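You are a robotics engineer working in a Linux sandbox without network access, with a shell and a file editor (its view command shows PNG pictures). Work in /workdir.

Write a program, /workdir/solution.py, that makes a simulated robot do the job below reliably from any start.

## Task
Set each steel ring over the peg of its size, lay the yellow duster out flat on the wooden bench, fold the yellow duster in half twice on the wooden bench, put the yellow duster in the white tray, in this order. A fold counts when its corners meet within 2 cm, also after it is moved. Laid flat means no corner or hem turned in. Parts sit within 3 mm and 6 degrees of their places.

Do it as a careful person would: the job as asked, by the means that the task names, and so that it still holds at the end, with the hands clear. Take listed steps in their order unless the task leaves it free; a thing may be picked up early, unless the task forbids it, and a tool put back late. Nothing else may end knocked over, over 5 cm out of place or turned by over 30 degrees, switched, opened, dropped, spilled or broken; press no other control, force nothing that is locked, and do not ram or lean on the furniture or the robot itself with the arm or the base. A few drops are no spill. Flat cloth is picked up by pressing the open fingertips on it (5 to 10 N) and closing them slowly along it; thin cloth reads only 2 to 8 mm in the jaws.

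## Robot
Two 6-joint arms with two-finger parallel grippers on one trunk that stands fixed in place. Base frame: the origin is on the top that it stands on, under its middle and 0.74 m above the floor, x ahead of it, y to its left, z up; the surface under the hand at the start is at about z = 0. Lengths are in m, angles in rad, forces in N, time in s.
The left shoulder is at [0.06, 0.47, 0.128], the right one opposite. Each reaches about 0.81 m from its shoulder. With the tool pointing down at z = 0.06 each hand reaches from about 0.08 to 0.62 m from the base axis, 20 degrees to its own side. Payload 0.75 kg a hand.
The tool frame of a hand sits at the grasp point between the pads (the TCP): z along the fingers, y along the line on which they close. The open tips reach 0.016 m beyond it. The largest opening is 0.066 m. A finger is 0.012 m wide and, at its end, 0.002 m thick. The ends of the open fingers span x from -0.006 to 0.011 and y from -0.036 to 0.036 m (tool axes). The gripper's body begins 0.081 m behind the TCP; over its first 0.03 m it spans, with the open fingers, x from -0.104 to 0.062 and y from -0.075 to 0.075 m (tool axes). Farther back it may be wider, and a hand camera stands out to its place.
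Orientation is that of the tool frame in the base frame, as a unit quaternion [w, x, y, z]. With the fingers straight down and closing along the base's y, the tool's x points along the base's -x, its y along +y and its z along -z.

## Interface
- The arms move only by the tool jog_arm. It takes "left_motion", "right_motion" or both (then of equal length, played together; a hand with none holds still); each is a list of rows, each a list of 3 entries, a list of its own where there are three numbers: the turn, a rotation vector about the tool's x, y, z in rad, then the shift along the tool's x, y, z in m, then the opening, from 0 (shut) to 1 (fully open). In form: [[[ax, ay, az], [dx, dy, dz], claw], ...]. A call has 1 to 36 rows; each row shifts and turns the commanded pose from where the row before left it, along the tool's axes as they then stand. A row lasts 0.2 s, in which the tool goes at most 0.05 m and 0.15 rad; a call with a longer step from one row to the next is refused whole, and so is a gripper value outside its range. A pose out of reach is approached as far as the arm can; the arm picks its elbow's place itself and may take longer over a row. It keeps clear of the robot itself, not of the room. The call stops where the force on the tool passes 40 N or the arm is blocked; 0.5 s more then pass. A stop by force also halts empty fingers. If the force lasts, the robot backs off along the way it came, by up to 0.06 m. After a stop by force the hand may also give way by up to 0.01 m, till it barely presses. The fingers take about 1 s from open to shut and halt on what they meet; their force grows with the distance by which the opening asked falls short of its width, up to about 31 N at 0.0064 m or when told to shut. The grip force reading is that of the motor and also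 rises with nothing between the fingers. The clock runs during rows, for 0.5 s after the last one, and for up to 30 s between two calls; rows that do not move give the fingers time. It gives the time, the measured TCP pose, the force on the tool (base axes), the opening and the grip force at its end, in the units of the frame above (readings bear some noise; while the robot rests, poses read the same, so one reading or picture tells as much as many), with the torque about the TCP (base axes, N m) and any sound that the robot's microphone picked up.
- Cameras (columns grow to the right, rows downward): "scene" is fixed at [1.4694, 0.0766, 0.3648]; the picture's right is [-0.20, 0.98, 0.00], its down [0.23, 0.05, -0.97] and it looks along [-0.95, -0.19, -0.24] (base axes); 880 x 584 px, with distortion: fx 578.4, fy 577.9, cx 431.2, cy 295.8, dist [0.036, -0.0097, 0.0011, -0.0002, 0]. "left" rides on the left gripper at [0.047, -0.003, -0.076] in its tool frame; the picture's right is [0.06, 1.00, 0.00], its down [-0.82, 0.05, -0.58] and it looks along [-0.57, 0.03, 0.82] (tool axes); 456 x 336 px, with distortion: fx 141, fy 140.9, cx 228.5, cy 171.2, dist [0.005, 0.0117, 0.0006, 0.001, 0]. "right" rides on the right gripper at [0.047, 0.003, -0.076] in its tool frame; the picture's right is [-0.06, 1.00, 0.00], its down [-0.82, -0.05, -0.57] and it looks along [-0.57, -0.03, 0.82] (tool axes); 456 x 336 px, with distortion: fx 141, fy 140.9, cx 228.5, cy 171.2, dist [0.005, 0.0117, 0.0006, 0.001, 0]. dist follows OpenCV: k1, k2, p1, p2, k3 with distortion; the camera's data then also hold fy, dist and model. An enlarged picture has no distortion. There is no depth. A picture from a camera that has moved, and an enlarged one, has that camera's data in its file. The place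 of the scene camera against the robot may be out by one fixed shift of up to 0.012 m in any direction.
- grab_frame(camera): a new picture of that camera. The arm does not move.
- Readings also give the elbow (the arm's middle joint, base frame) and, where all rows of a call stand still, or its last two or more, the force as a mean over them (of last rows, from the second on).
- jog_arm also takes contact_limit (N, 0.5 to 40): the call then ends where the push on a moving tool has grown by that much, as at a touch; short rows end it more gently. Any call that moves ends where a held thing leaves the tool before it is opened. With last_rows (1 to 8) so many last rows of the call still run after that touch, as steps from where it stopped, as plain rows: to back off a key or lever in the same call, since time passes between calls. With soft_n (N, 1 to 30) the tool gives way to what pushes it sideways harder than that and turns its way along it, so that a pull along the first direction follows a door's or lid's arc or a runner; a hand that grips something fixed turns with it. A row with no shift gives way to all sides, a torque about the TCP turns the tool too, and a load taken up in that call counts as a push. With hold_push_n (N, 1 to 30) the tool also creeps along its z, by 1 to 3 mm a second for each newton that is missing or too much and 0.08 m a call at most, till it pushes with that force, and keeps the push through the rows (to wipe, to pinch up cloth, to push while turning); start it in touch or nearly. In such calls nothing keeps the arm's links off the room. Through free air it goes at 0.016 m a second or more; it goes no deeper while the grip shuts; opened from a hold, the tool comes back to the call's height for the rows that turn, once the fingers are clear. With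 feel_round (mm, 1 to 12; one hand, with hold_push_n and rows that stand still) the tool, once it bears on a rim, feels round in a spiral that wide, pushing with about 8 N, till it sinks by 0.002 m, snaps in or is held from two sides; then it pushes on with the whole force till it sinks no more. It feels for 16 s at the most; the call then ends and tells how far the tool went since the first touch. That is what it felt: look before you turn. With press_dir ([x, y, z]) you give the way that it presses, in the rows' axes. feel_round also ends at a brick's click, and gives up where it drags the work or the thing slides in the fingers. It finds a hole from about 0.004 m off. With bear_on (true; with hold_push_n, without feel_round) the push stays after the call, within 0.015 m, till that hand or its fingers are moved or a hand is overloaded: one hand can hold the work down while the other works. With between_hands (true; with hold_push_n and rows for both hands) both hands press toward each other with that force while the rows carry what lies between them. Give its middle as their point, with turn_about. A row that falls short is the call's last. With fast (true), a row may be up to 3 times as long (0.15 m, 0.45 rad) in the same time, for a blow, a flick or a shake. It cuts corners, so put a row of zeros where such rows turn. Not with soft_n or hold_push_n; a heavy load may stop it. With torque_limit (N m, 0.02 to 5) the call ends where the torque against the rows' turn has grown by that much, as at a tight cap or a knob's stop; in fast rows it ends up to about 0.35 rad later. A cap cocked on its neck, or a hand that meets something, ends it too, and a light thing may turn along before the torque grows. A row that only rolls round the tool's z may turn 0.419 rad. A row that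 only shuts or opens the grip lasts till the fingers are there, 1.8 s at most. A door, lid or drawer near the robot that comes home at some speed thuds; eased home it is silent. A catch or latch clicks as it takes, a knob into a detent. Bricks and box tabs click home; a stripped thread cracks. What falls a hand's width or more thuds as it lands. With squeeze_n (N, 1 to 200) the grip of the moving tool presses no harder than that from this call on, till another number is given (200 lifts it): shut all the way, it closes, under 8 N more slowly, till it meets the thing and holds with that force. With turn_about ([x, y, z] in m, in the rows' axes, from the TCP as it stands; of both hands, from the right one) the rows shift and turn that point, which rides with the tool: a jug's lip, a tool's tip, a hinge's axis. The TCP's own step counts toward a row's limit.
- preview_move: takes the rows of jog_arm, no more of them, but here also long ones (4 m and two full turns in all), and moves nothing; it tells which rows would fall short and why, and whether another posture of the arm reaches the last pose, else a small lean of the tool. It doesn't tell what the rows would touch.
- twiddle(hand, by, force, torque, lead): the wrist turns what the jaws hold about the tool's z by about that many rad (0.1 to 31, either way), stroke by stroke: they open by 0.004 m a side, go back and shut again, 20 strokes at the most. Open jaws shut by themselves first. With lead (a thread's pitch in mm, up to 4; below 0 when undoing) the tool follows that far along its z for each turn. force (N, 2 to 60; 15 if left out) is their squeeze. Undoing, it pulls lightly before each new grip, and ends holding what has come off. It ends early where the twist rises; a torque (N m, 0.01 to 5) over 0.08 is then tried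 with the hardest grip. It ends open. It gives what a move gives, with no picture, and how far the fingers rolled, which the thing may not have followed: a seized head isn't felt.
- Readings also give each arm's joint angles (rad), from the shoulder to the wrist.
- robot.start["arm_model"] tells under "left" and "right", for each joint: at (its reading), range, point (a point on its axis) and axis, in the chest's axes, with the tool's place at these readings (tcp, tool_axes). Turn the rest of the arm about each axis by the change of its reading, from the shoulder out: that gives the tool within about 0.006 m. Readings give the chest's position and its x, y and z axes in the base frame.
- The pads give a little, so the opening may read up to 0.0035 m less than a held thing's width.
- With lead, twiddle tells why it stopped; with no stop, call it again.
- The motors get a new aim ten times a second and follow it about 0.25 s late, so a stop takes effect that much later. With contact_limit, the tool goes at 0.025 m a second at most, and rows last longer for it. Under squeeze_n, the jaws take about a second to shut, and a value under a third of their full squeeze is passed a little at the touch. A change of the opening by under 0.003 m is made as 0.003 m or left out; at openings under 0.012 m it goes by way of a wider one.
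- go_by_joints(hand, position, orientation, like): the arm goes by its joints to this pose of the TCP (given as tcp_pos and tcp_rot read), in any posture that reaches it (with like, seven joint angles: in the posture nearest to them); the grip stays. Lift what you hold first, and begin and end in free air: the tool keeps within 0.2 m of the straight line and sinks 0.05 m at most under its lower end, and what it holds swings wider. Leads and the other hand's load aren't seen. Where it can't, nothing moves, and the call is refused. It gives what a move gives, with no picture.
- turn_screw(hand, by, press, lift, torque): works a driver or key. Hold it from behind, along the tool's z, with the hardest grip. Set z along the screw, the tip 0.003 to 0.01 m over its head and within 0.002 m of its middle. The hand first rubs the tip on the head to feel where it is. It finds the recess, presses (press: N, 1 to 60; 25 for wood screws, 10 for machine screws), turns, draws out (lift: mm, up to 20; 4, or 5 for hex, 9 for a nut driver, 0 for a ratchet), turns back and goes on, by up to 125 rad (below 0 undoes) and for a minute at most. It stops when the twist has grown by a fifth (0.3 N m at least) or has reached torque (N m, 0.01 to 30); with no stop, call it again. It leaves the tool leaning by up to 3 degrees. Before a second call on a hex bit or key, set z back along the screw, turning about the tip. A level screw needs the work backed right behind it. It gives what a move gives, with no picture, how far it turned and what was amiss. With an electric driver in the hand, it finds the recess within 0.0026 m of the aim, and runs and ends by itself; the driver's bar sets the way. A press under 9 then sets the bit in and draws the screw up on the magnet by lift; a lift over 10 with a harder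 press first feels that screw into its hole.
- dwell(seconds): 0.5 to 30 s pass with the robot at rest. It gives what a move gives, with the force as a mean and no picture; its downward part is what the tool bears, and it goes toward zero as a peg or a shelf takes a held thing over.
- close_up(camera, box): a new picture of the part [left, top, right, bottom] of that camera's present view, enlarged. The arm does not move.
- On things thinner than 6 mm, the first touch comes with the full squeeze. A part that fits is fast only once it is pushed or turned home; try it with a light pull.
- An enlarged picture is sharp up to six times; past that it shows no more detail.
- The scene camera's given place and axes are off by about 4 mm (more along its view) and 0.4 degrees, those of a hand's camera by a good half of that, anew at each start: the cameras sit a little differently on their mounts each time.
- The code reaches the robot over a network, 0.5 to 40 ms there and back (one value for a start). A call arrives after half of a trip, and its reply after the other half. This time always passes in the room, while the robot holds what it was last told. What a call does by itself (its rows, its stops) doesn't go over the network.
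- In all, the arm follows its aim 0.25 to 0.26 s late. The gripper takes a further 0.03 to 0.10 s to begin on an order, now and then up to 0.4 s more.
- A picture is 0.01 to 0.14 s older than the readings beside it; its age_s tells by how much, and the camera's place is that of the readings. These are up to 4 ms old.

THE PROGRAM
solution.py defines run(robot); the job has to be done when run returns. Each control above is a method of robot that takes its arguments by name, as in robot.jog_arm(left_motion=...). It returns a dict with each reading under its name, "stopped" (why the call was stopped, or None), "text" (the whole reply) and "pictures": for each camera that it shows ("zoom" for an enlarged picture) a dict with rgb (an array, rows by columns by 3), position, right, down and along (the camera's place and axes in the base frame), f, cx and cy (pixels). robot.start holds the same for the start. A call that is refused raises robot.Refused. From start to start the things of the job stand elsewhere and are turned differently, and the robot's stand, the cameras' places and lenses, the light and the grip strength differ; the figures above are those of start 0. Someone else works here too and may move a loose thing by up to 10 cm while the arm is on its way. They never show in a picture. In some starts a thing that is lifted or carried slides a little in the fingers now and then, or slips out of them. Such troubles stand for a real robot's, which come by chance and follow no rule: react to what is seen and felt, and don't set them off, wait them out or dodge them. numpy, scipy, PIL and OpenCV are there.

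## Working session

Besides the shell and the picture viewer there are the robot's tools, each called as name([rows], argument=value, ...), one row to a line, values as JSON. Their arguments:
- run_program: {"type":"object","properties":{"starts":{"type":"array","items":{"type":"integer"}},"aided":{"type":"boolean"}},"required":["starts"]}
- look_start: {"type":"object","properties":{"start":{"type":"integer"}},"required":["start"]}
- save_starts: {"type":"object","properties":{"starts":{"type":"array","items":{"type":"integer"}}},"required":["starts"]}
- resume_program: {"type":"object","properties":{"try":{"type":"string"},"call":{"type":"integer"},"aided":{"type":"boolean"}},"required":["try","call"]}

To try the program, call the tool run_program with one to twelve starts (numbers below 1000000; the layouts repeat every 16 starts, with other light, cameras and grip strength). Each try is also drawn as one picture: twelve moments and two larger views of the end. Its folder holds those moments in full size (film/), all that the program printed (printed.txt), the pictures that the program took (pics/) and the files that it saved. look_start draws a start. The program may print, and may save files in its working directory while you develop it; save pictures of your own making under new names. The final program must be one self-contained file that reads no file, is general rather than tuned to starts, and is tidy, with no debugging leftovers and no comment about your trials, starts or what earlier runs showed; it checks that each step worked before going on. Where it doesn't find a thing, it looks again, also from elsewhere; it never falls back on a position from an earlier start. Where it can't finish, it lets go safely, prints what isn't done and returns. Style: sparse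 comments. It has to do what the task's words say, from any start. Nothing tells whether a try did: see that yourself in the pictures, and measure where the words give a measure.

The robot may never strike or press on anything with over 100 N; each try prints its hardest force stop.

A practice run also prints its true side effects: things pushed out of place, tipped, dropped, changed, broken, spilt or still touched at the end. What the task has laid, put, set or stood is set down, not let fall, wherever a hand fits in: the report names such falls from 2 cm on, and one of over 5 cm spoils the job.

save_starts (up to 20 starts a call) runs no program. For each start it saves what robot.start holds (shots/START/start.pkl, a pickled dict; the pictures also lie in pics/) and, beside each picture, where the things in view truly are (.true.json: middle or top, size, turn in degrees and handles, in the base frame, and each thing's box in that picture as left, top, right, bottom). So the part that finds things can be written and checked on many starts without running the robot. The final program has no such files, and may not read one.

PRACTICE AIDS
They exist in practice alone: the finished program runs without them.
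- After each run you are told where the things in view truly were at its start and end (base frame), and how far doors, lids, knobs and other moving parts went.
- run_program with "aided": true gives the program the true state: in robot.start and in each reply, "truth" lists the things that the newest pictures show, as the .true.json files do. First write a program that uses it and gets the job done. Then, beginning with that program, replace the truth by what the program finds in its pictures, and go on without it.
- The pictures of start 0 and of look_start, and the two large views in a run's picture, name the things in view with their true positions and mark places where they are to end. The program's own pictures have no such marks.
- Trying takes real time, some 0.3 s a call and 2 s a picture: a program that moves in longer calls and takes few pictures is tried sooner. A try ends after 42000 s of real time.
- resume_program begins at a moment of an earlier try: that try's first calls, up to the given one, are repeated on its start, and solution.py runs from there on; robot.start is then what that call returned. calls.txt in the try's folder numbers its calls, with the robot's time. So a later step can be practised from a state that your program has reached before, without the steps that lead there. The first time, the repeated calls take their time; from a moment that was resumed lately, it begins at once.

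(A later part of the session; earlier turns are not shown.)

```bash
cd /workdir; cat src/sheet.py src/dev.py exp/m1.py exp/sub.py exp/util.py exp/off.py
```

```text
SIDE = 0.289
TRAY = 0.11
RIM = 0.022
BLUR = 1.3


def angle_between(a, b):
    """The turn about z that takes a to b, from 0 to a full turn."""
    return np.arctan2(np.cross(a, b)[..., 2], (a * b).sum(-1)) % (2 * np.pi)


def swept(outline):
    return np.cross(outline, np.roll(outline, -1, 0))[:, 2].sum() / 2


def colours(view, centre, half):
    """Places round a point with their yellowness, warmth and light as against the bench's wood."""
    places, logs, valid = view.plan(centre, half)
    hue, red = yellowness(logs), logs[..., 0] - logs[..., 1]
    wood = valid & (red > 0.08) & (abs(hue) < 0.22)
    measures = np.stack([hue, logs[..., 0] - logs[..., 2], logs.mean(2)])
    usual = np.median(measures[:, wood], 1) if wood.sum() > 200 else np.array([0.0, 0.6, 4.8])
    shown = view.inside(view.project(places))
    yellow = shown & (hue - usual[0] > 0.18) & (red > -0.08) & (logs.max(2) > np.where(valid, 3.9, 4.5))
    plain = shown & (measures[1] - usual[1] > -0.15) & (measures[2] - usual[2] > -0.35)
    return (places, valid | yellow | plain, yellow, *(measures - usual[:, None, None]))


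class Corner:
    """A place on the duster's outline: its tip, the two edges that leave it, and how unlike a bare corner it is."""

    def __init__(self, tip, edges, flaw=0.0):
        self.tip, self.edges, self.flaw = at(tip, 0.0), np.array(edges), flaw
        self.inward = unit(self.edges.sum(0))

    def beside(self, way, distance):
        """The place that far along the edge which runs most nearly that way."""
        along = self.edges[(self.edges @ way).argmax()]
        inward = unit(self.inward - along * (self.inward @ along))
        return Corner(self.tip + along * distance, [inward, inward], self.flaw) if distance else self


class Sheet:
    """The duster as one picture shows it from above."""

    def __init__(self, view, centre, half, z=0.002):
        self.places, valid, yellow, hue, warmth, light = colours(view, at(centre, z), half)
        self.cloth = cv2.morphologyEx(yellow.astype(np.uint8), cv2.MORPH_OPEN, np.ones((3, 3)))
        contours = cv2.findContours(self.cloth, cv2.RETR_EXTERNAL, cv2.CHAIN_APPROX_NONE)[0]
        contour = max(contours, key=cv2.contourArea, default=None)
        if contour is None or cv2.contourArea(contour) * GRID ** 2 < 0.0008:
            raise Trouble("the duster is not to be seen")
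        points = gaussian_filter1d(self.places[contour[::-1, 0, 1], contour[::-1, 0, 0]] * [1, 1, 0], 1, axis=0, mode="wrap")
        points = np.r_[points, points[:1]]
        run = np.r_[0, np.cumsum(norm(np.diff(points, axis=0)))]
        outline = np.stack([np.interp(np.arange(0, run[-1], 0.001), run, column) for column in points.T], 1)
        outline = outline[::int(np.sign(swept(outline)))]
        inward = np.cross(UP, unit(np.roll(outline, -4, 0) - np.roll(outline, 4, 0)))
        self.outline = outline + inward * (BLUR * view.pixel(centre) - GRID / 2)
        self.area = swept(self.outline) / SIDE ** 2
        self.middle = (outline.min(0) + outline.max(0)) / 2
        self.hidden = cv2.dilate(np.pad(~valid[1:-1, 1:-1], 1, constant_values=True).astype(np.uint8), np.ones((7, 7)))
        self.whole = self.value(self.hidden, self.outline).mean() < 0.02
        self.foreign = valid & ((hue < -0.3) | (warmth < -0.33)) & ~yellow
        smooth = cv2.GaussianBlur(light, (0, 0), 1.0)
        self.rough = np.hypot(*np.gradient(smooth)) * cv2.erode(self.cloth, np.ones((7, 7)))
        fine, coarse = (angle_between(*(np.roll(self.outline, way * span, 0) - self.outline for way in (-1, 1))) for span in (20, 40))
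        sharp = -1.5 * fine - coarse
        found = (sharp == maximum_filter(sharp, 51, mode="wrap")) & ((fine < 2.25) | (coarse < 2.35))
        self.corners = [self.corner(index) for index in np.flatnonzero(found & (self.value(self.hidden, self.outline) == 0))]

    def value(self, image, points):
        cells = np.clip(np.round((points - self.places[0, 0]) / GRID).astype(int), 0, len(image) - 1)
        return image[cells[..., 0], cells[..., 1]]

    def corner(self, index):
        tip = self.outline[index]
        sides = [self.outline[(index + way * np.arange(6, 36)) % len(self.outline)] for way in (1, -1)]
        edges = np.array([unit(side[-10:].mean(0) - side[:10].mean(0)) for side in sides])
        crook = max(np.ptp(np.cross(side, edge)[:, 2]) for side, edge in zip(sides, edges))
        meeting = np.linalg.lstsq(np.cross(UP, edges)[:, :2], [np.cross(UP, edge) @ side.mean(0) for side, edge in zip(sides, edges)], rcond=0.1)[0]
        blunt = norm(meeting - tip[:2])
        corner = Corner(meeting if blunt < 0.005 else tip, edges)
        inside = tip + np.mgrid[0.004:0.03:0.002, 0.004:0.03:0.002].T @ edges
        outside = tip - 0.011 * corner.inward + np.r_[0.004 * ROUND, 0.009 * ROUND]
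        corner.parts = np.array([abs(angle_between(*edges) - np.pi / 2) / 0.3, crook / 0.004, min(2.0, max(0.0, blunt - 0.003) / 0.004),
                                 min(3.0, np.percentile(self.value(self.rough, inside), 95) / 0.03),
                                 4 * min(1.0, 4 * self.value(self.foreign, outside).mean()), 6 * self.value(self.cloth, outside).mean()])
        corner.flaw = corner.parts.sum()
        return corner

    def deepest(self):
        """The place farthest inside the outline."""
        return at(self.places.reshape(-1, 3)[cv2.distanceTransform(self.cloth, cv2.DIST_L2, 5).argmax()], 0.0)

    def near(self, point, reach):
        """The best corner within reach of the point, if there is one."""
        close = [corner for corner in self.corners if norm(corner.tip - point) < reach]
        return min(close, key=lambda corner: corner.flaw + 4 * norm(corner.tip - point) / reach, default=None)

    def frame(self):
        """The corners of the rectangle round it: near right, far right, far left, near left."""
        box = np.c_[cv2.boxPoints(cv2.minAreaRect(self.outline[:, :2].astype(np.float32))), np.zeros(4)]
        box = box[np.argsort([heading(point - box.mean(0)) for point in box])]
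        return [Corner(box[i], unit(box[[i - 3, i - 1]] - box[i]), 9.0) for i in range(4)]

    def four(self):
        """Its own corners in the frame's order, with the frame's edges."""
        found = [self.near(corner.tip, 0.035) or corner for corner in self.frame()]
        return [Corner(own.tip, corner.edges, own.flaw) for own, corner in zip(found, self.frame())]


def sides(corners):
    """Lengths of the right, far, left and near side."""
    tips = np.array([corner.tip for corner in corners])
    return norm(np.roll(tips, -1, 0) - tips)


def find_tray(view, centre, half):
    """[x, y, z, yaw] of the white square with the tray's size that stands out best from the wood."""
    places, valid, yellow, hue, warmth, light = colours(view, at(centre, RIM), half)
    white = (valid & (warmth < -0.28) & (light > -0.15))[::3, ::3].astype(np.float32)
    wood = (valid & ~yellow & (warmth > -0.2))[::3, ::3].astype(np.float32)
    offsets = np.mgrid[-42:43, -42:43].transpose(1, 2, 0) * 3 * GRID
    trials = []
    for yaw in np.radians(np.arange(-45, 45, 5)):
        out = abs(offsets @ turn(yaw * UP)[:2, :2]).max(-1) - TRAY
        inner, outer = (out < 0) & (out > -0.03), (out > 0.003) & (out < 0.018)
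        score = sum(cv2.filter2D(image, -1, (mask / mask.sum()).astype(np.float32), borderType=cv2.BORDER_CONSTANT)
                    for image, mask in ((white - wood, inner), (0.5 * wood - white, outer)))
        trials.append((score.max(), yaw, places[::3, ::3].reshape(-1, 3)[score.argmax()]))
    score, yaw, place = max(trials, key=lambda trial: trial[0])
    log('   tray', round(float(score), 2), place, round(np.degrees(yaw)))  # dev
    return np.r_[at(place, 0.0), yaw] if score > 0.75 else None
import os, time, pickle, traceback
_LOG = open('log.txt', 'w', buffering=1)
_T0 = time.time()
DEV = {'truth': None, 'pics': 0, 't': 0, 'tag': '', 'n': 0}
START = int(os.getcwd().split('start')[-1].split('_')[0])
NAMES = {'eight': 8, 'twelve': 12, 'sixteen': 16, 'twenty': 20, 'twenty-four': 24, 'thirty': 30}
def log(*a):
    with np.printoptions(precision=4, suppress=True, linewidth=220):
        print(*a, file=_LOG)
def dev_note(body, r, rows=None, options=None):
    dev_merge(r); dt = r['time'] - DEV['t']; DEV['t'] = r['time']; DEV['n'] += 1
    DEV['read'] = {k: v for k, v in r.items() if k not in ('pictures', 'truth', 'text')}
    if time.time() - _T0 > DEV.get('limit', 1e9): raise SystemExit
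    extra = [l[:200] for l in r['text'].split('\n') if not l.startswith(('left_', 'right_', 'chest', 'time', 'left joints allow', 'right joints allow', 'stops so far', 'truth'))]
    s = f"  [{time.time()-_T0:.0f}s t={r['time']:.1f} #{DEV['n']}]"
    for h in body.hands:
        if rows is None or h.side + '_motion' in rows:
            a = h.aim; e = (h.now - a) * 1000
            s += f" {h.side[0].upper()} {np.round(a,3).tolist()} e {np.round(e[:3],1).tolist()}{np.round(e[3:]).astype(int).tolist()} F {h.force.tolist()} w {h.width*1000:.1f}"
    log(s, *extra)
    with open('moves.pkl', 'ab') as f:
        pickle.dump(dict(r={k: v for k, v in r.items() if k not in ('pictures', 'truth')}, sent={h.side: h.sent for h in body.hands}, rows=rows, options=options), f)
def dev_truth(name):
    T = [t for t in (DEV['truth'] or []) if name in t['name']]
    return T[0] if T else None
def dev_ring(bore):
    T = [t for t in (DEV['truth'] or []) if 'setting ring' in t['name'] and NAMES[t['name'].split()[0]] == bore]
    return T[0] if T else None
def dev_peg(bore):
    T = dev_truth('ring stand')
    return None if T is None else at(T['centre'], PEG_TOP) + [PEG_PLACE[bore] - 0.12, 0, 0]
def dev_cloth(tag=''):
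    T = dev_truth('yellow duster')
    if T is None: return None
    c = np.array(T['own_corners'])
    log('DUSTER', tag, 'open', T['lies_open'], 'top', T['top_z'], 'own', T['own_corners'], 'sides', np.linalg.norm(c-np.roll(c,-1,0),axis=1).round(3), 'diag', np.linalg.norm(c[:2]-c[2:],axis=1).round(3))
    return T
def dev_pic(reply, name, box, body):
    p = list(reply['pictures'].values())[0]
    dev_merge(reply); DEV['n'] += 1
    e = dict(cam=name, box=box, tag=DEV['tag'], pic=dict(p, rgb=None), truth=reply.get('truth'), t=DEV['t'], n=DEV['pics'],
             read=DEV.get('read'), png=cv2.imencode('.png', p['rgb'])[1].tobytes())
    if name != 'scene': e['errors'] = getattr(body, name).errors.copy()
    with open('log.pkl', 'ab') as f: pickle.dump(e, f)
    log('  pic', DEV['pics'], name, DEV['tag']); DEV['pics'] += 1
def dev_merge(r):
    DEV['truth'] = list({t['name']: t for t in (DEV['truth'] or []) + (r.get('truth') or [])}.values())
def dev_marks(R):
    log('MARKS stand', R.stand.place if R.stand else None, {b: (((m.place[:3] - dev_ring(b)['centre'] - [0, 0, .007]) * 1000).round().tolist() if dev_ring(b) else m.place[:3].round(3).tolist()) for b, m in R.loose.items()})
    for h in R.body.hands: log('   errors', h.side, (h.errors * 1000).round(1))
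def dev_grasp(hand, ring, pose):
    T = dev_ring(ring.bore)
    log('GRASP', hand.side, ring.bore, ring.middle, 'tilt', round(np.degrees(ring.tilt)), 'swing', round(np.degrees(pose[3] - hand.bearing(pose))), 'tool', round(np.degrees(pose[4])), *([] if not T else ['err', ((ring.middle - T['centre']) * 1000).round(1), T['tilt']]))
def dev_held(hand, held, ring, peg):
    T = dev_ring(ring.bore); P = dev_peg(ring.bore); seen = Held(hand, ring)
    log('HELD', ring.bore, 'score', round(ring.score, 2), 'was', (held.middle * 1000).round(1), round(np.degrees(held.tilt), 1), 'seen', (seen.middle * 1000).round(1), round(np.degrees(seen.tilt), 1), 'lean', np.degrees(ring.lean).round(1),
        *([] if not T or P is None else ['relerr', ((ring.middle - peg - T['centre'] + P) * 1000).round(1), 'ringz', round((ring.middle[2] - T['centre'][2]) * 1000, 1), 'tilt', T['tilt']]))
def dev_over(R, hand, held, peg):
    T = dev_ring(held.bore); P = dev_peg(held.bore)
    if T and P is not None: log('OVER', held.bore, ((T['centre'] - P) * 1000).round(1), T['tilt'])
def dev_placed(view, ring, peg):
    T = dev_ring(ring.bore); P = dev_peg(ring.bore)
    log('PLACED', ring.bore, 'score', round(ring.score, 2), 'off', ((view.ground(view.project(ring.top), SEAT + THICK) - peg) * 1000).round(1)[:2], 'z', round(ring.top[2] * 1000, 1), 'tilt', round(np.degrees(ring.tilt), 1), *([] if not T or P is None else ['true', ((T['centre'] - P) * 1000).round(1), T['tilt']]))
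def dev_scene(body, P, zoom, tag):
    ref = body.robot.start['pictures']['scene']; q = (np.array(P) - ref['position']) @ np.array([ref['right'], ref['down'], ref['along']]).T
    size = np.array(ref['rgb'].shape[1::-1]); c = np.clip(ref['f'] * q[:2] / q[2] + [ref['cx'], ref['cy']] - size / zoom / 2, 0, size - size / zoom)
    box = np.r_[c, c + size / zoom].astype(int).tolist(); DEV['tag'] = tag
    dev_pic(body.robot.close_up(camera='scene', box=box), 'scene', box, body)
DEV.update(step='', lays=0)
V = dict(area=0.95, side=0.275, flaw=4.0, share=1.0, release=(0.02, 0.5, 0.016), run=0.2, speed=0.18, aside=0.04, stow=0.045)
def dev_cloth(tag=''):
    T = dev_truth('yellow duster')
    if T is None: return None
    c = np.array(T['own_corners'])
    log('DUSTER', tag, 'open', T['lies_open'], 'top', T['top_z'], 'own', (c * 1000).round().astype(int).tolist(), 'sides', (np.linalg.norm(c-np.roll(c,-1,0),axis=1) * 1000).round().astype(int), 'diag', (np.linalg.norm(c[:2]-c[2:],axis=1) * 1000).round().astype(int))
    return T
def dev_sheet(D, sheet):
    c = sheet.four()
    log('SHEET', f"t={DEV['t']:.0f} folds", D.folds, 'area %.3f' % sheet.area, sheet.whole, 'box', (sides(sheet.frame())[:2] * 1000).round(), 'sides', (sides(c) * 1000).round(), 'flaws', [round(float(k.flaw), 1) for k in c], 'all', [(int(k.tip[0] * 1000), int(k.tip[1] * 1000), round(float(k.flaw), 1)) for k in sheet.corners])
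    dev_cloth('sheet')
    if D.folds or sheet.area > 0.9:
        for k in ((0, 1, 2, 3), (0, 3), (0, 1, 2, 3) if D.in_tray(sheet.outline, 0.03).any() else (0,))[D.folds]:
            DEV['tag'] = f'zoom{D.folds} {k}'; D.body.picture(D.body.left, c[k].tip + 0.015 * c[k].inward, 6.0)
        dev_scene(D.body, sheet.middle, 2.6 + D.folds, f'state{D.folds}')
def dev_tip(hand, guess, seen):
    log('TIP', DEV['tag'], hand.side, (guess.tip[:2] * 1000).round(), *([None] if seen is None else ['moved', ((seen.tip - guess.tip)[:2] * 1000).round(), 'in', round(np.degrees(heading(seen.inward))), 'flaw', round(seen.flaw, 1), seen.parts.round(1)]))
def dev_pinch(body, hand, opening, info):
    DEV['tag'] = 'up ' + DEV['step']; body.picture(hand, hand.tips - 0.03 * UP, 2.2)
    log('PINCH', DEV['step'], hand.side, round(opening * 1000), info, 'w', round(hand.width * 1000, 1), 'OK' if hand.width > 0.0008 else 'FAIL')
    T = dev_truth('yellow duster')
    if T: log('   corners from tips', ((np.array(T['own_corners']) - hand.tips) * 1000).round().astype(int).tolist())
def dev_down(body, poses):
    for h, p in poses.items(): log('DOWN', DEV['step'], h.side, ((h.now - p)[:3] * 1000).round(1), h.force, 'w', round(h.width * 1000, 1))
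    dev_scene(body, np.mean([h.tips for h in poses], 0) + [0.05, 0, 0], 3, 'down ' + DEV['step']); dev_cloth('down ' + DEV['step'])
def dev_hang(body):
    tag = DEV['tag']; dev_scene(body, np.mean([h.tips for h in body.hands if h.grip < 0.1], 0) - 0.13 * UP, 2.2, 'hang ' + DEV['step']); dev_cloth('hang ' + DEV['step']); DEV['tag'] = tag


ORDER = [48, 51, 53, 54, 56, 57, 58, 59, 60, 61, 62, 63]
def variant(i):
    V.update(area=0.95, side=0.272, flaw=4.2, share=1.0, release=((0.012, 0, 0.012), (0.02, 0.5, 0.016), (0.028, 0, 0.016), (0.02, 0, 0.008))[i % 4], aside=0.07,
             run=0.18, speed=0.15, second=(0.042, 0.048)[i // 4 % 2], stow=0.042); DEV['lays'] = 0; log('V', V)
def run(robot):
    body = Body(robot); DEV['truth'] = robot.start.get('truth'); DEV['limit'] = 115 * 60; i = ORDER.index(START) if START in ORDER else 0
    rings = Rings(body)
    try:
        try: rings.run()
        except Exception: log(traceback.format_exc()); print(traceback.format_exc()[-150:])
        log('SEATED', rings.seated, DEV['t'], 'OFF', None if dev_peg(30) is None else rings.stand.place[:3] - dev_peg(30))
        duster = Duster(body, rings.stand.place[1] + 0.385)
        for cycle in range(4):
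            variant(i + 5 * cycle); duster.done = False; duster.folds = 0
            duster.run(); log('DONE', duster.done, DEV['t'])
            if time.time() - _T0 > 90 * 60 or DEV.get('once'): break
    except SystemExit: pass
    except Exception: log(traceback.format_exc()); print(traceback.format_exc()[-150:])
def sub(path, old, new, n=1):
    s=open(path).read(); assert s.count(old)==n,(path,old,s.count(old)); open(path,'w').write(s.replace(old,new))
def between(path, a, b, new):
    s=open(path).read(); i=s.index(a); j=s.index(b,i) if b else len(s); open(path,'w').write(s[:i]+new+s[j:])
C,S,H,R,K,D=[f'/workdir/src/{n}.py' for n in ('core','see','sheet','rings','cloth','dev')]
import pickle, cv2, numpy as np, sys, glob, os
from PIL import Image, ImageDraw
def load(run):
    if not run.startswith('/'): run='/workdir/runs/'+run
    L=[]
    with open(run+'/log.pkl','rb') as f:
        while True:
            try: e=pickle.load(f)
            except Exception: break
            L.append(e)
    return L
def pic(e):
    return dict(e['pic'],rgb=cv2.imdecode(np.frombuffer(e['png'],np.uint8),1))
def grid(items,out='/tmp/a.png',cols=6,w=300,aspect=0.7):
    if os.path.exists(out): os.remove(out)
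    h=int(w*aspect); m=Image.new('RGB',(w*cols,h*((len(items)+cols-1)//cols)))
    for k,it in enumerate(items):
        if it is None: continue
        rgb,t=it; i=Image.fromarray(rgb); s=min(w/i.width,h/i.height); i=i.resize((int(i.width*s),int(i.height*s)),Image.LANCZOS); ImageDraw.Draw(i).text((3,3),t,fill=(0,255,0)); m.paste(i,(k%cols*w,k//cols*h))
    m.save(out)
if __name__=='__main__':
    # util.py cols w tagregex runs...
    import re
    cols,w,rx=int(sys.argv[1]),int(sys.argv[2]),sys.argv[3]; items=[]
    for r in sys.argv[4:]:
        r=os.path.basename(r.rstrip('/'))
        row=[(pic(e)['rgb'],f"{r.split('start')[-1]}:{e['n']} {e['tag']}") for e in load(r) if re.search(rx,e['tag']+'#'+str(e['n'])+'#'+e['cam'])]
        items+=row+([None]*(-len(row)%cols) if len(row)>cols//2 else [])
    grid(items,cols=cols,w=w)
"""offline helpers: exec(open('/workdir/exp/off.py').read())"""
import sys,time,os,pickle,json; sys.path.insert(0,'/workdir/exp')
from util import *
def log(*a): pass
exec(open('/workdir/src/core.py').read()+open('/workdir/src/see.py').read()+open('/workdir/src/sheet.py').read())
NM={'eight':8,'twelve':12,'sixteen':16,'twenty':20,'twenty-four':24,'thirty':30}
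def truth(e): return {NM[t['name'].split()[0]]:t for t in e['truth'] or [] if 'setting ring' in t['name']}
def thing(e,name): return ([t for t in e['truth'] or [] if name in t['name']]+[None])[0]
def hands(s):
    st=pickle.load(open(f'/workdir/shots/{s%16}/start.pkl','rb')); return {k:Hand(k,st) for k in ('left','right')}
def view(e,H):
    h=H[e['cam']]; h.read(e['read'])
    if 'errors' in e: h.errors=e['errors']
    return View(pic(e),h)
def dot(im,v,p,c=(0,255,0),r=3):
    for u in v.project(np.atleast_2d(p)): cv2.circle(im,(int(u[0]),int(u[1])),r,c,-1)
def drawn(v,s,scale=1):
    im=cv2.resize(v.rgb,None,fx=scale,fy=scale)
    cv2.polylines(im,[(v.project(s.outline)*scale).astype(np.int32)],True,(255,0,255),1)
    for c in s.corners:
        u=(v.project(c.tip)*scale).astype(int); w=(v.project(c.tip+c.inward*.02)*scale).astype(int); cv2.line(im,tuple(map(int,u)),tuple(map(int,w)),(0,0,255),2); cv2.putText(im,f'{c.flaw:.1f}',tuple(map(int,u)),0,.6,(0,0,0),2)
    return im
def middle_of(v): return v.ground(np.array(v.rgb.shape[1::-1])/2.,0.)
np.set_printoptions(precision=4,suppress=True,linewidth=200)
```

```bash
cd /workdir; cat exp/mock.py exp/seq.py exp/folds.py exp/lays.py; sed -n 1,110p src/see.py
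```

```text
"""Kinematic stand-in with a crude renderer for smoke tests: python3 exp/mock.py START"""
import sys, os, pickle, json, numpy as np, importlib.util, cv2
from scipy.spatial.transform import Rotation as Rot
class Refused(Exception): pass
NM={'eight':8,'twelve':12,'sixteen':16,'twenty':20,'twenty-four':24,'thirty':30}
OD=dict(zip((30,24,20,16,12,8),(.0534,.0473,.0423,.0373,.0322,.0272))); PP=dict(zip((30,24,20,16,12,8),(0,.0611,.1167,.1673,.2128,.2533)))
class Robot:
    Refused=Refused
    def __init__(s,n):
        s.start=pickle.load(open(f'/workdir/shots/{n%16}/start.pkl','rb')); T={}
        for c in ('scene','left','right'):
            d=json.load(open(f'/workdir/shots/{n%16}/pics/000_{c}.true.json'))
            for t in (d if isinstance(d,list) else d.get('things',d)): T[t['name']]=t
        T.setdefault('ring stand',dict(name='ring stand',centre=[.53,-.3,.02]))
        s.start['truth']=list(T.values()); s.t=0; s.calls=0; s.pics=0; s.T=T
        s.rings={NM[t['name'].split()[0]]:t for t in T.values() if 'setting ring' in t['name']}; s.sy=[t for t in T.values() if 'ring stand' in t['name']][0]['centre'][1]
        s.p={h:np.array(s.start[h+'_tcp_pos']) for h in('left','right')}; s.R={}; s.w={h:.066 for h in s.p}; s.held={}; s.m={}
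        for h in s.p:
            w,x,y,z=s.start[h+'_tcp_rot']; R=s.R[h]=Rot.from_quat([x,y,z,w]).as_matrix(); c=s.start['pictures'][h]
            s.m[h]=((c['position']-s.p[h])@R,R.T@np.c_[c['right'],c['down'],c['along']])
        s.cloth=np.array([t for t in T.values() if 'yellow duster' in t['name']][0]['own_corners'])
        s.state=0; s.was={h:False for h in s.p}; s.tray=np.array(T.get('duster tray',dict(centre=[.595,s.sy+.65]))['centre'][:2])
        c=s.cloth.mean(0); s.cloth=c+np.array([[-.09,.04,0],[0,-.08,0],[.07,0,0],[.02,.09,0]])
    def cloth_step(s):
        shut={h:s.w[h]<.005 and h not in s.held for h in s.p}; L,R=[s.p[h]+.016*s.R[h][:,2] for h in s.p]; y=s.sy+.385; a=.1445; st=s.state
        opened=s.was['left'] and not shut['left']; s.was=shut; P=None
        if st==0 and shut['left'] and L[1]>.36 and L[2]<.08: P=[L[:2],L[:2]+[-.06,-.3],L[:2]+[0,-.37],L[:2]+[.07,-.3]]
        elif st==1 and opened: P=[R[:2]-[0,.02],[.37,y+.01],L[:2]]
        elif st==2 and opened: P=[[.15,y-.1],[.36,y-a],[.36,y+a],[.18,y+.1]]
        elif st==3 and opened: P=[[.15,y-a],[.439,y-a],[.439,y+a],[.15,y+a]]
        elif st==4 and opened: P=[[.15,y-a],[.295,y-a],[.295,y+a],[.15,y+a]]
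        elif st==5 and opened: P=[[.15,y-a],[.295,y-a],[.295,y],[.15,y]]
        elif st==6 and opened: P=s.tray+np.array([[-1,-1],[1,-1],[1,1],[-1,1]])*.072
        if P is not None: s.state+=1; s.cloth=np.c_[np.array(P),np.zeros(len(P))]
    def reply(s,**k):
        s.cloth_step()
        r={a:b for a,b in s.start.items() if a!='pictures'}; r.update(time=s.t,stopped=None,text='',pictures={})
        for h in s.p:
            q=Rot.from_matrix(s.R[h]).as_quat(); r[h+'_tcp_pos']=s.p[h].tolist(); r[h+'_tcp_rot']=[q[3],*q[:3]]; r[h+'_width']=max(s.w[h],OD[s.held[h][0]]-.001 if h in s.held else .002)
            r[h+'_force']=[0,0,12. if s.p[h][2]<.0175 and not s.held else 0]
        r.update(k); s.calls+=1; return r
    def jog_arm(s,left_motion=None,right_motion=None,**o):
        if left_motion and right_motion: assert len(left_motion)==len(right_motion)
        k=3 if o.get('fast') else 1; json.dumps([left_motion,right_motion,o])
        for h,m in (('left',left_motion),('right',right_motion)):
            if not m: continue
            assert 1<=len(m)<=36; n=len(m)
            for a,d,g in m:
                assert np.linalg.norm(d)<=.05*k and 0<=g<=1 and np.linalg.norm(a)<=.15*k,(a,d,g)
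                s.p[h]=s.p[h]+s.R[h]@d; s.R[h]=s.R[h]@Rot.from_rotvec(a).as_matrix(); s.w[h]=g*.066
                w=s.p[h]-.2*s.R[h][:,2]-[.06,.47 if h=='left' else -.47,.128]
                if np.linalg.norm(w)>.607: print('FAR',h,s.p[h].round(3),np.linalg.norm(w).round(3),round(s.t,1))
                if h in s.held:
                    b,l=s.held[h]; c=s.p[h]+s.R[h]@l
                    if s.w[h]>OD[b]: del s.held[h]; c[2]=.0333 if c[2]>.025 else .007
                    s.rings[b]['centre']=c.tolist()
                else:
                    for b,t in s.rings.items():
                        l=(t['centre']-s.p[h])@s.R[h]
                        if s.w[h]<OD[b] and np.linalg.norm(l-[0,0,.01])<.012: s.held[h]=(b,l)
        s.t+=n*.2+.5; return s.reply()
    def go_by_joints(s,**k):
        json.dumps(k); h=k["hand"]; w,x,y,z=k["orientation"]; s.p[h]=np.array(k["position"]); s.R[h]=Rot.from_quat([x,y,z,w]).as_matrix(); return s.reply()
    def dwell(s,seconds): s.t+=seconds; return s.reply()
    def close_up(s,camera,box):
        c=s.start['pictures'][camera]; H,W=c['rgb'].shape[:2]; assert 0<=box[0]<box[2]<=W and 0<=box[1]<box[3]<=H,box
        s.pics+=1
        if camera=='scene': return dict(pictures={'zoom':c},text='',stopped=None,truth=s.reply()['truth'])
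        k=W/(box[2]-box[0]); f=c['f']*k; m=(np.array([c['cx'],c['cy']])-box[:2])*k; pos=s.p[camera]+s.R[camera]@s.m[camera][0]; R=s.R[camera]@s.m[camera][1]
        im=np.zeros((H,W,3),np.uint8); im[:]=(180,135,95); a=np.linspace(0,6.283,48); C=np.c_[np.cos(a),np.sin(a),0*a]
        def poly(P,col,hull=False):
            q=(np.array(P)-pos)@R
            if q[:,2].min()<.02:
                q=np.array([p for a,b in zip(q,np.roll(q,-1,0)) for p in ([a] if a[2]>=.02 else [])+([a+(b-a)*(.02-a[2])/(b[2]-a[2])] if (a[2]-.02)*(b[2]-.02)<0 else [])])
                if len(q)<3: return
            u=((f*q[:,:2]/q[:,2:]+m)*16).astype(np.int32); cv2.fillPoly(im,[cv2.convexHull(u) if hull else u],col,cv2.LINE_AA,4)
        for x in np.arange(.365,.69,.033): poly([[x,s.sy-.035,.01],[x+.034,s.sy-.035,.01],[x+.034,s.sy+.195,.01],[x,s.sy+.195,.01]],(130,75,78)); poly([[x,s.sy-.03,.026],[x+.034,s.sy-.03,.026],[x+.034,s.sy+.03,.026],[x,s.sy+.03,.026]],(200,140,85))
        for q in np.ndindex(4,4): poly(np.c_[s.tray-.11+(np.array([[0,0],[1,0],[1,1],[0,1]])+q)*.055,[.022]*4],(230,228,225))
        poly(s.cloth*[1,1,0],(215,185,50),True)
        for b in OD: p=np.array([.41+PP[b],s.sy,0]); r=b/2000-.0005; poly(np.r_[p+C*r+[0,0,.0263],p+C*r+[0,0,.0415]],(70,70,72),True)
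        for b,t in sorted(s.rings.items(),key=lambda x:x[1]['centre'][2]):
            p=np.array(t['centre'])+[0,0,.007]; poly(p+C*(OD[b]/2-.0004),(225,225,228)); poly(p+C*(b/2000+.0004),(90,70,60))
        im=np.clip(im+np.random.normal(0,2,im.shape),0,255).astype(np.uint8)
        return dict(text='',stopped=None,truth=s.reply()['truth'],pictures={'zoom':dict(rgb=im,position=pos.tolist(),right=R[:,0],down=R[:,1],along=R[:,2],f=f,cx=m[0],cy=m[1])})
if __name__=='__main__':
    import time
    for n in map(int,sys.argv[1:]):
        d=f'/tmp/mock/000_start{n}'; os.system(f'rm -rf {d}'); os.makedirs(d); os.chdir(d); t0=time.time()
        sp=importlib.util.spec_from_file_location('sol','/workdir/solution.py'); m=importlib.util.module_from_spec(sp); sp.loader.exec_module(m)
        r=Robot(n); getattr(m,'DEV',{})['once']=1; m.run(r); print(n,'time',round(r.t),'calls',r.calls,'pics',r.pics,'cpu',round(time.time()-t0),'rings',len(r.rings),'cloth state',r.state)
import sys,re,ast,numpy as np
for run in sys.argv[1:]:
    out=[]
    for l in open(run+'/log.txt'):
        if l.startswith('SEATED'): out.append('S%d'%(l.split('}')[0].count(',')+1 if '{' in l else 0))
        if l.startswith('SHEET'): m=re.match(r'SHEET t=(\d+) folds (\d) area (\S+)',l); cur=m
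        if l.startswith('DUSTER sheet'):
            c=np.array(ast.literal_eval(re.search(r'own (\[\[.*?\]\])',l).group(1))); D=np.linalg.norm(c[:,None]-c,axis=2)
            f=int(cur.group(2)); x='' if not f else '{%d}'%D.max() if f==2 else '{%d,%d}'%tuple(np.sort(D[np.triu_indices(4,1)])[:2])
            out.append(f"[{cur.group(1)} {l.split()[3][1:]}{x}]")
        if l.startswith('PINCH'): out.append(l.split()[1][:5]+('!' if 'FAIL' in l else ''))
        if l.startswith('TROUBLE') and out: out.append('<'+' '.join(l.split()[1:])[-22:]+'>')
        if l.startswith('DONE'): out.append('DONE\n     ')
    s=' '.join(out); s=re.sub(r'(\w+) \1(?=[ \n])',r'\1',s)
    print(run.split('start')[-1],s)
import sys,re,ast,numpy as np
np.set_printoptions(precision=0,suppress=True,linewidth=220)
def own(l): return np.array(ast.literal_eval(re.search(r'own (\[\[.*?\]\])',l).group(1)))
for run in sys.argv[1:]:
    L=open(run+'/log.txt').read().split('\n'); V=None; last=None
    for i,l in enumerate(L):
        if l.startswith('V '): V=ast.literal_eval(l[2:])
        if l.startswith('DUSTER sheet'): last=own(l); lo=l.split()[3]
        if l.startswith('DUSTER down fold1'):
            d=own(l); nxt=next((m for m in L[i:] if m.startswith('DUSTER sheet')),None)
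            if nxt is None: continue
            a=own(nxt)
            far=np.argsort(-last[:,0])[:2]; near=np.argsort(last[:,0])[:2]
            far=far[np.argsort(-last[far,1])]; near=near[np.argsort(-last[near,1])]
            W=[m for m in L[max(0,i-60):i] if m.startswith('PINCH fold1')]
            D=[m for m in L[i-4:i] if m.startswith('DOWN')]
            print(run.split('start')[-1],V['release'],'open',lo,'w',[m.split()[-2] for m in W][-2:],[m.split('[')[1].split(']')[0] for m in D])
            for k,s in enumerate('LR'):
                print('   ',s,'target0',last[near[k]],'moved by down',d[near[k]]-last[near[k]],'after',a[near[k]]-d[near[k]],'| held-target down',d[far[k]]-d[near[k]],'after',a[far[k]]-a[near[k]], 'tz',a[near[k]][2])
import sys,re,ast,numpy as np
np.set_printoptions(precision=0,suppress=True,linewidth=220)
def own(l): return np.array(ast.literal_eval(re.search(r'own (\[\[.*?\]\])',l).group(1)))
for run in sys.argv[1:]:
    L=open(run+'/log.txt').read().split('\n'); V=None
    for i,l in enumerate(L):
        if l.startswith('V '): V=ast.literal_eval(l[2:])
        if l.startswith(('DUSTER hang apex','DUSTER hang pair')):
            mv=[m for m in L[i-3:i] if '] L [' in m][-1]
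            P=[ast.literal_eval(x) for x in re.findall(r'[LR] (\[.*?\])',mv)]; w=re.findall(r' w (\S+)',mv)
            h=own(l); top=np.argsort(-h[:,2])[:2]; top=top[np.argsort(-h[top,1])]
            nxt=next((m for m in L[i:] if m.startswith('DUSTER sheet')),None); dn=next((m for m in L[i:] if m.startswith('DUSTER down')),None)
            if not nxt or not dn: continue
            a=own(nxt); d=own(dn)
            tips=[p[1]+s*0.016*np.sin(p[4]) for p,s in zip(P,(-1,1))]
            print(run.split('start')[-1],l.split()[2],V['release'],'hands',round((tips[0]-tips[1])*1000),'w',w,'adj',abs(top[0]-top[1])%2,'down z',d[top,2],'open',nxt.split()[3],'near',round(np.linalg.norm(a[top[0]]-a[top[1]])),'z',a[top,2],'far z',np.delete(a,top,0)[:,2],'far',round(np.linalg.norm(np.diff(np.delete(a,top,0),axis=0))))


BORES = (30, 24, 20, 16, 12, 8)
OUTER = dict(zip(BORES, (0.0534, 0.0473, 0.0423, 0.0373, 0.0322, 0.0272)))
PEG_PLACE = dict(zip(BORES, (0.0, 0.0611, 0.1167, 0.1673, 0.2128, 0.2533)))
THICK = 0.014
CHAMFER = 0.0009
BOARD = 0.010
SEAT = 0.0263
PEG_TOP = 0.043
GRID = 0.0015
ROUND = np.stack([level(a) for a in np.linspace(0, 2 * np.pi, 36, endpoint=False)])


class View:
    """An undistorted picture from a hand's camera."""

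    def __init__(self, picture, hand):
        self.hand, self.reading, self.opening = hand, hand.reading, hand.width
        self.focal = picture["f"]
        self.middle = np.array([picture["cx"], picture["cy"]])
        pos, rot = self.reading
        axes = Rotation.from_matrix(np.c_[picture["right"], picture["down"], picture["along"]]).as_matrix()
        self.swing = (rot @ hand.mount[1]).T @ axes
        self.locate()
        self.rgb = picture["rgb"]
        self.logs = np.log(cv2.GaussianBlur(self.rgb.astype(np.float32), (0, 0), 0.8) + 6)
        light = np.exp(self.logs).mean(2)
        self.layers = np.dstack([light / np.median(light), 1.5 * (self.logs[..., 0] - self.logs[..., 2])])

    def locate(self):
        self.pos, rot = self.hand.camera(self.reading)
        self.rot = rot @ self.swing

    def clear(self, points):
        """Which points are in the picture and not behind a finger."""
        pos, rot = self.hand.true(*self.reading)
        lens, rays = (self.pos - pos) @ rot, (points - self.pos) @ rot
        near = lens + rays * (lens[0] - 0.012) / np.maximum(-rays[..., :1], 1e-6)
        far = lens + rays / np.maximum(-rays[..., :1] / (lens[0] + 0.007), rays[..., 2:] / (TIP - lens[2]))
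        aside = abs(near[..., 1]) - self.opening / 2
        hidden = (near[..., 2] < TIP + 0.004 - 0.4 * np.maximum(0, aside - 0.005)) & (abs(far[..., 1]) > self.opening / 2 - 0.005)
        return self.inside(self.project(points)) & ~hidden

    def plan(self, centre, half):
        """The ground round a point as seen from above: places, log colours and where they are valid."""
        ticks = np.arange(-half, half + GRID / 2, GRID)
        places = centre + np.stack(np.meshgrid(ticks, ticks, [0.0], indexing="ij"), -1)[:, :, 0]
        valid = self.clear(places)
        if valid.sum() < 100:
            raise Trouble("the camera does not show the place")
        return places, self.sample(self.logs, self.project(places)), valid

    def project(self, points):
        local = (points - self.pos) @ self.rot
        return self.focal * local[..., :2] / np.maximum(local[..., 2:], 1e-3) + self.middle

    def ground(self, pixels, z):
        flat = (pixels - self.middle) / self.focal
        rays = np.concatenate([flat, np.ones_like(flat[..., :1])], -1) @ self.rot.T
        return self.pos + rays * (z - self.pos[2]) / np.minimum(rays[..., 2:], -0.02)

    def inside(self, pixels, margin=2):
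        return ((pixels >= margin) & (pixels < np.array(self.rgb.shape[1::-1]) - margin)).all(-1)

    def pixel(self, point):
        """Size of a pixel at the point."""
        return (point - self.pos) @ self.rot[:, 2] / self.focal

    @staticmethod
    def sample(image, pixels):
        flat = pixels.reshape(-1, pixels.shape[-2], 2).astype(np.float32)
        values = np.concatenate([cv2.remap(image, part, None, cv2.INTER_LINEAR, borderMode=cv2.BORDER_REPLICATE)
                                 for part in np.array_split(flat, len(flat) // 30000 + 1)])
        return values.reshape(pixels.shape[:-1] + image.shape[2:])

    def grain(self, blur):
        """Edge directions as doubled angles, of nearly unit length where an edge is clear."""
        smooth = cv2.GaussianBlur(self.layers, (0, 0), blur)
        slope = (np.gradient(smooth, axis=1) + 1j * np.gradient(smooth, axis=0)) * blur
        field = (slope ** 2).sum(2) / ((abs(slope) ** 2).sum(2) + 0.07 ** 2)
        return np.dstack([field.real, field.imag]).astype(np.float32)

    def normals(self, points, tangents):
        pixels = self.project(points)
        along = unit(self.project(points + 1e-4 * tangents) - pixels)
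        return pixels, along[..., ::-1] * [1, -1]

    def agreement(self, grain, points, tangents):
        pixels, across = self.normals(points, tangents)
        doubled = np.stack([across[..., 0] ** 2 - across[..., 1] ** 2, 2 * across[..., 0] * across[..., 1]], -1)
        return (self.sample(grain, pixels) * doubled).sum(-1) * self.inside(pixels)

    def snap(self, model, start, spread, windows):
        """Fits model(x) -> (points, tangents) to the edges nearby; gives x and which points lie on one."""
        x = np.array(start, float)
        for window in windows:
            points, tangents = model(x)
            pixels, across = self.normals(points, tangents)
            size = self.pixel(points.mean(0))
            span = max(2.5, window / size)
            steps = np.linspace(-span, span, 41)
            profile = self.sample(self.layers, pixels[:, None] + across[:, None] * steps[:, None])
            strength = norm(gaussian_filter1d(profile, 1.5, axis=1, order=1, mode="nearest")) * 20 / span
            peak = (strength * np.exp(-0.7 * (steps / span) ** 2)).argmax(1)
            weight = strength ** 2 * (abs(np.arange(41) - peak[:, None]) <= 3) + 1e-12
            edges = pixels + across * ((weight * steps).sum(1) / weight.sum(1))[:, None]
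            seen = self.inside(pixels, 4) & (strength[np.arange(len(peak)), peak] > 0.025) & (abs(peak - 20) < 18)
            noise = max(0.5, 0.12 * span)
```

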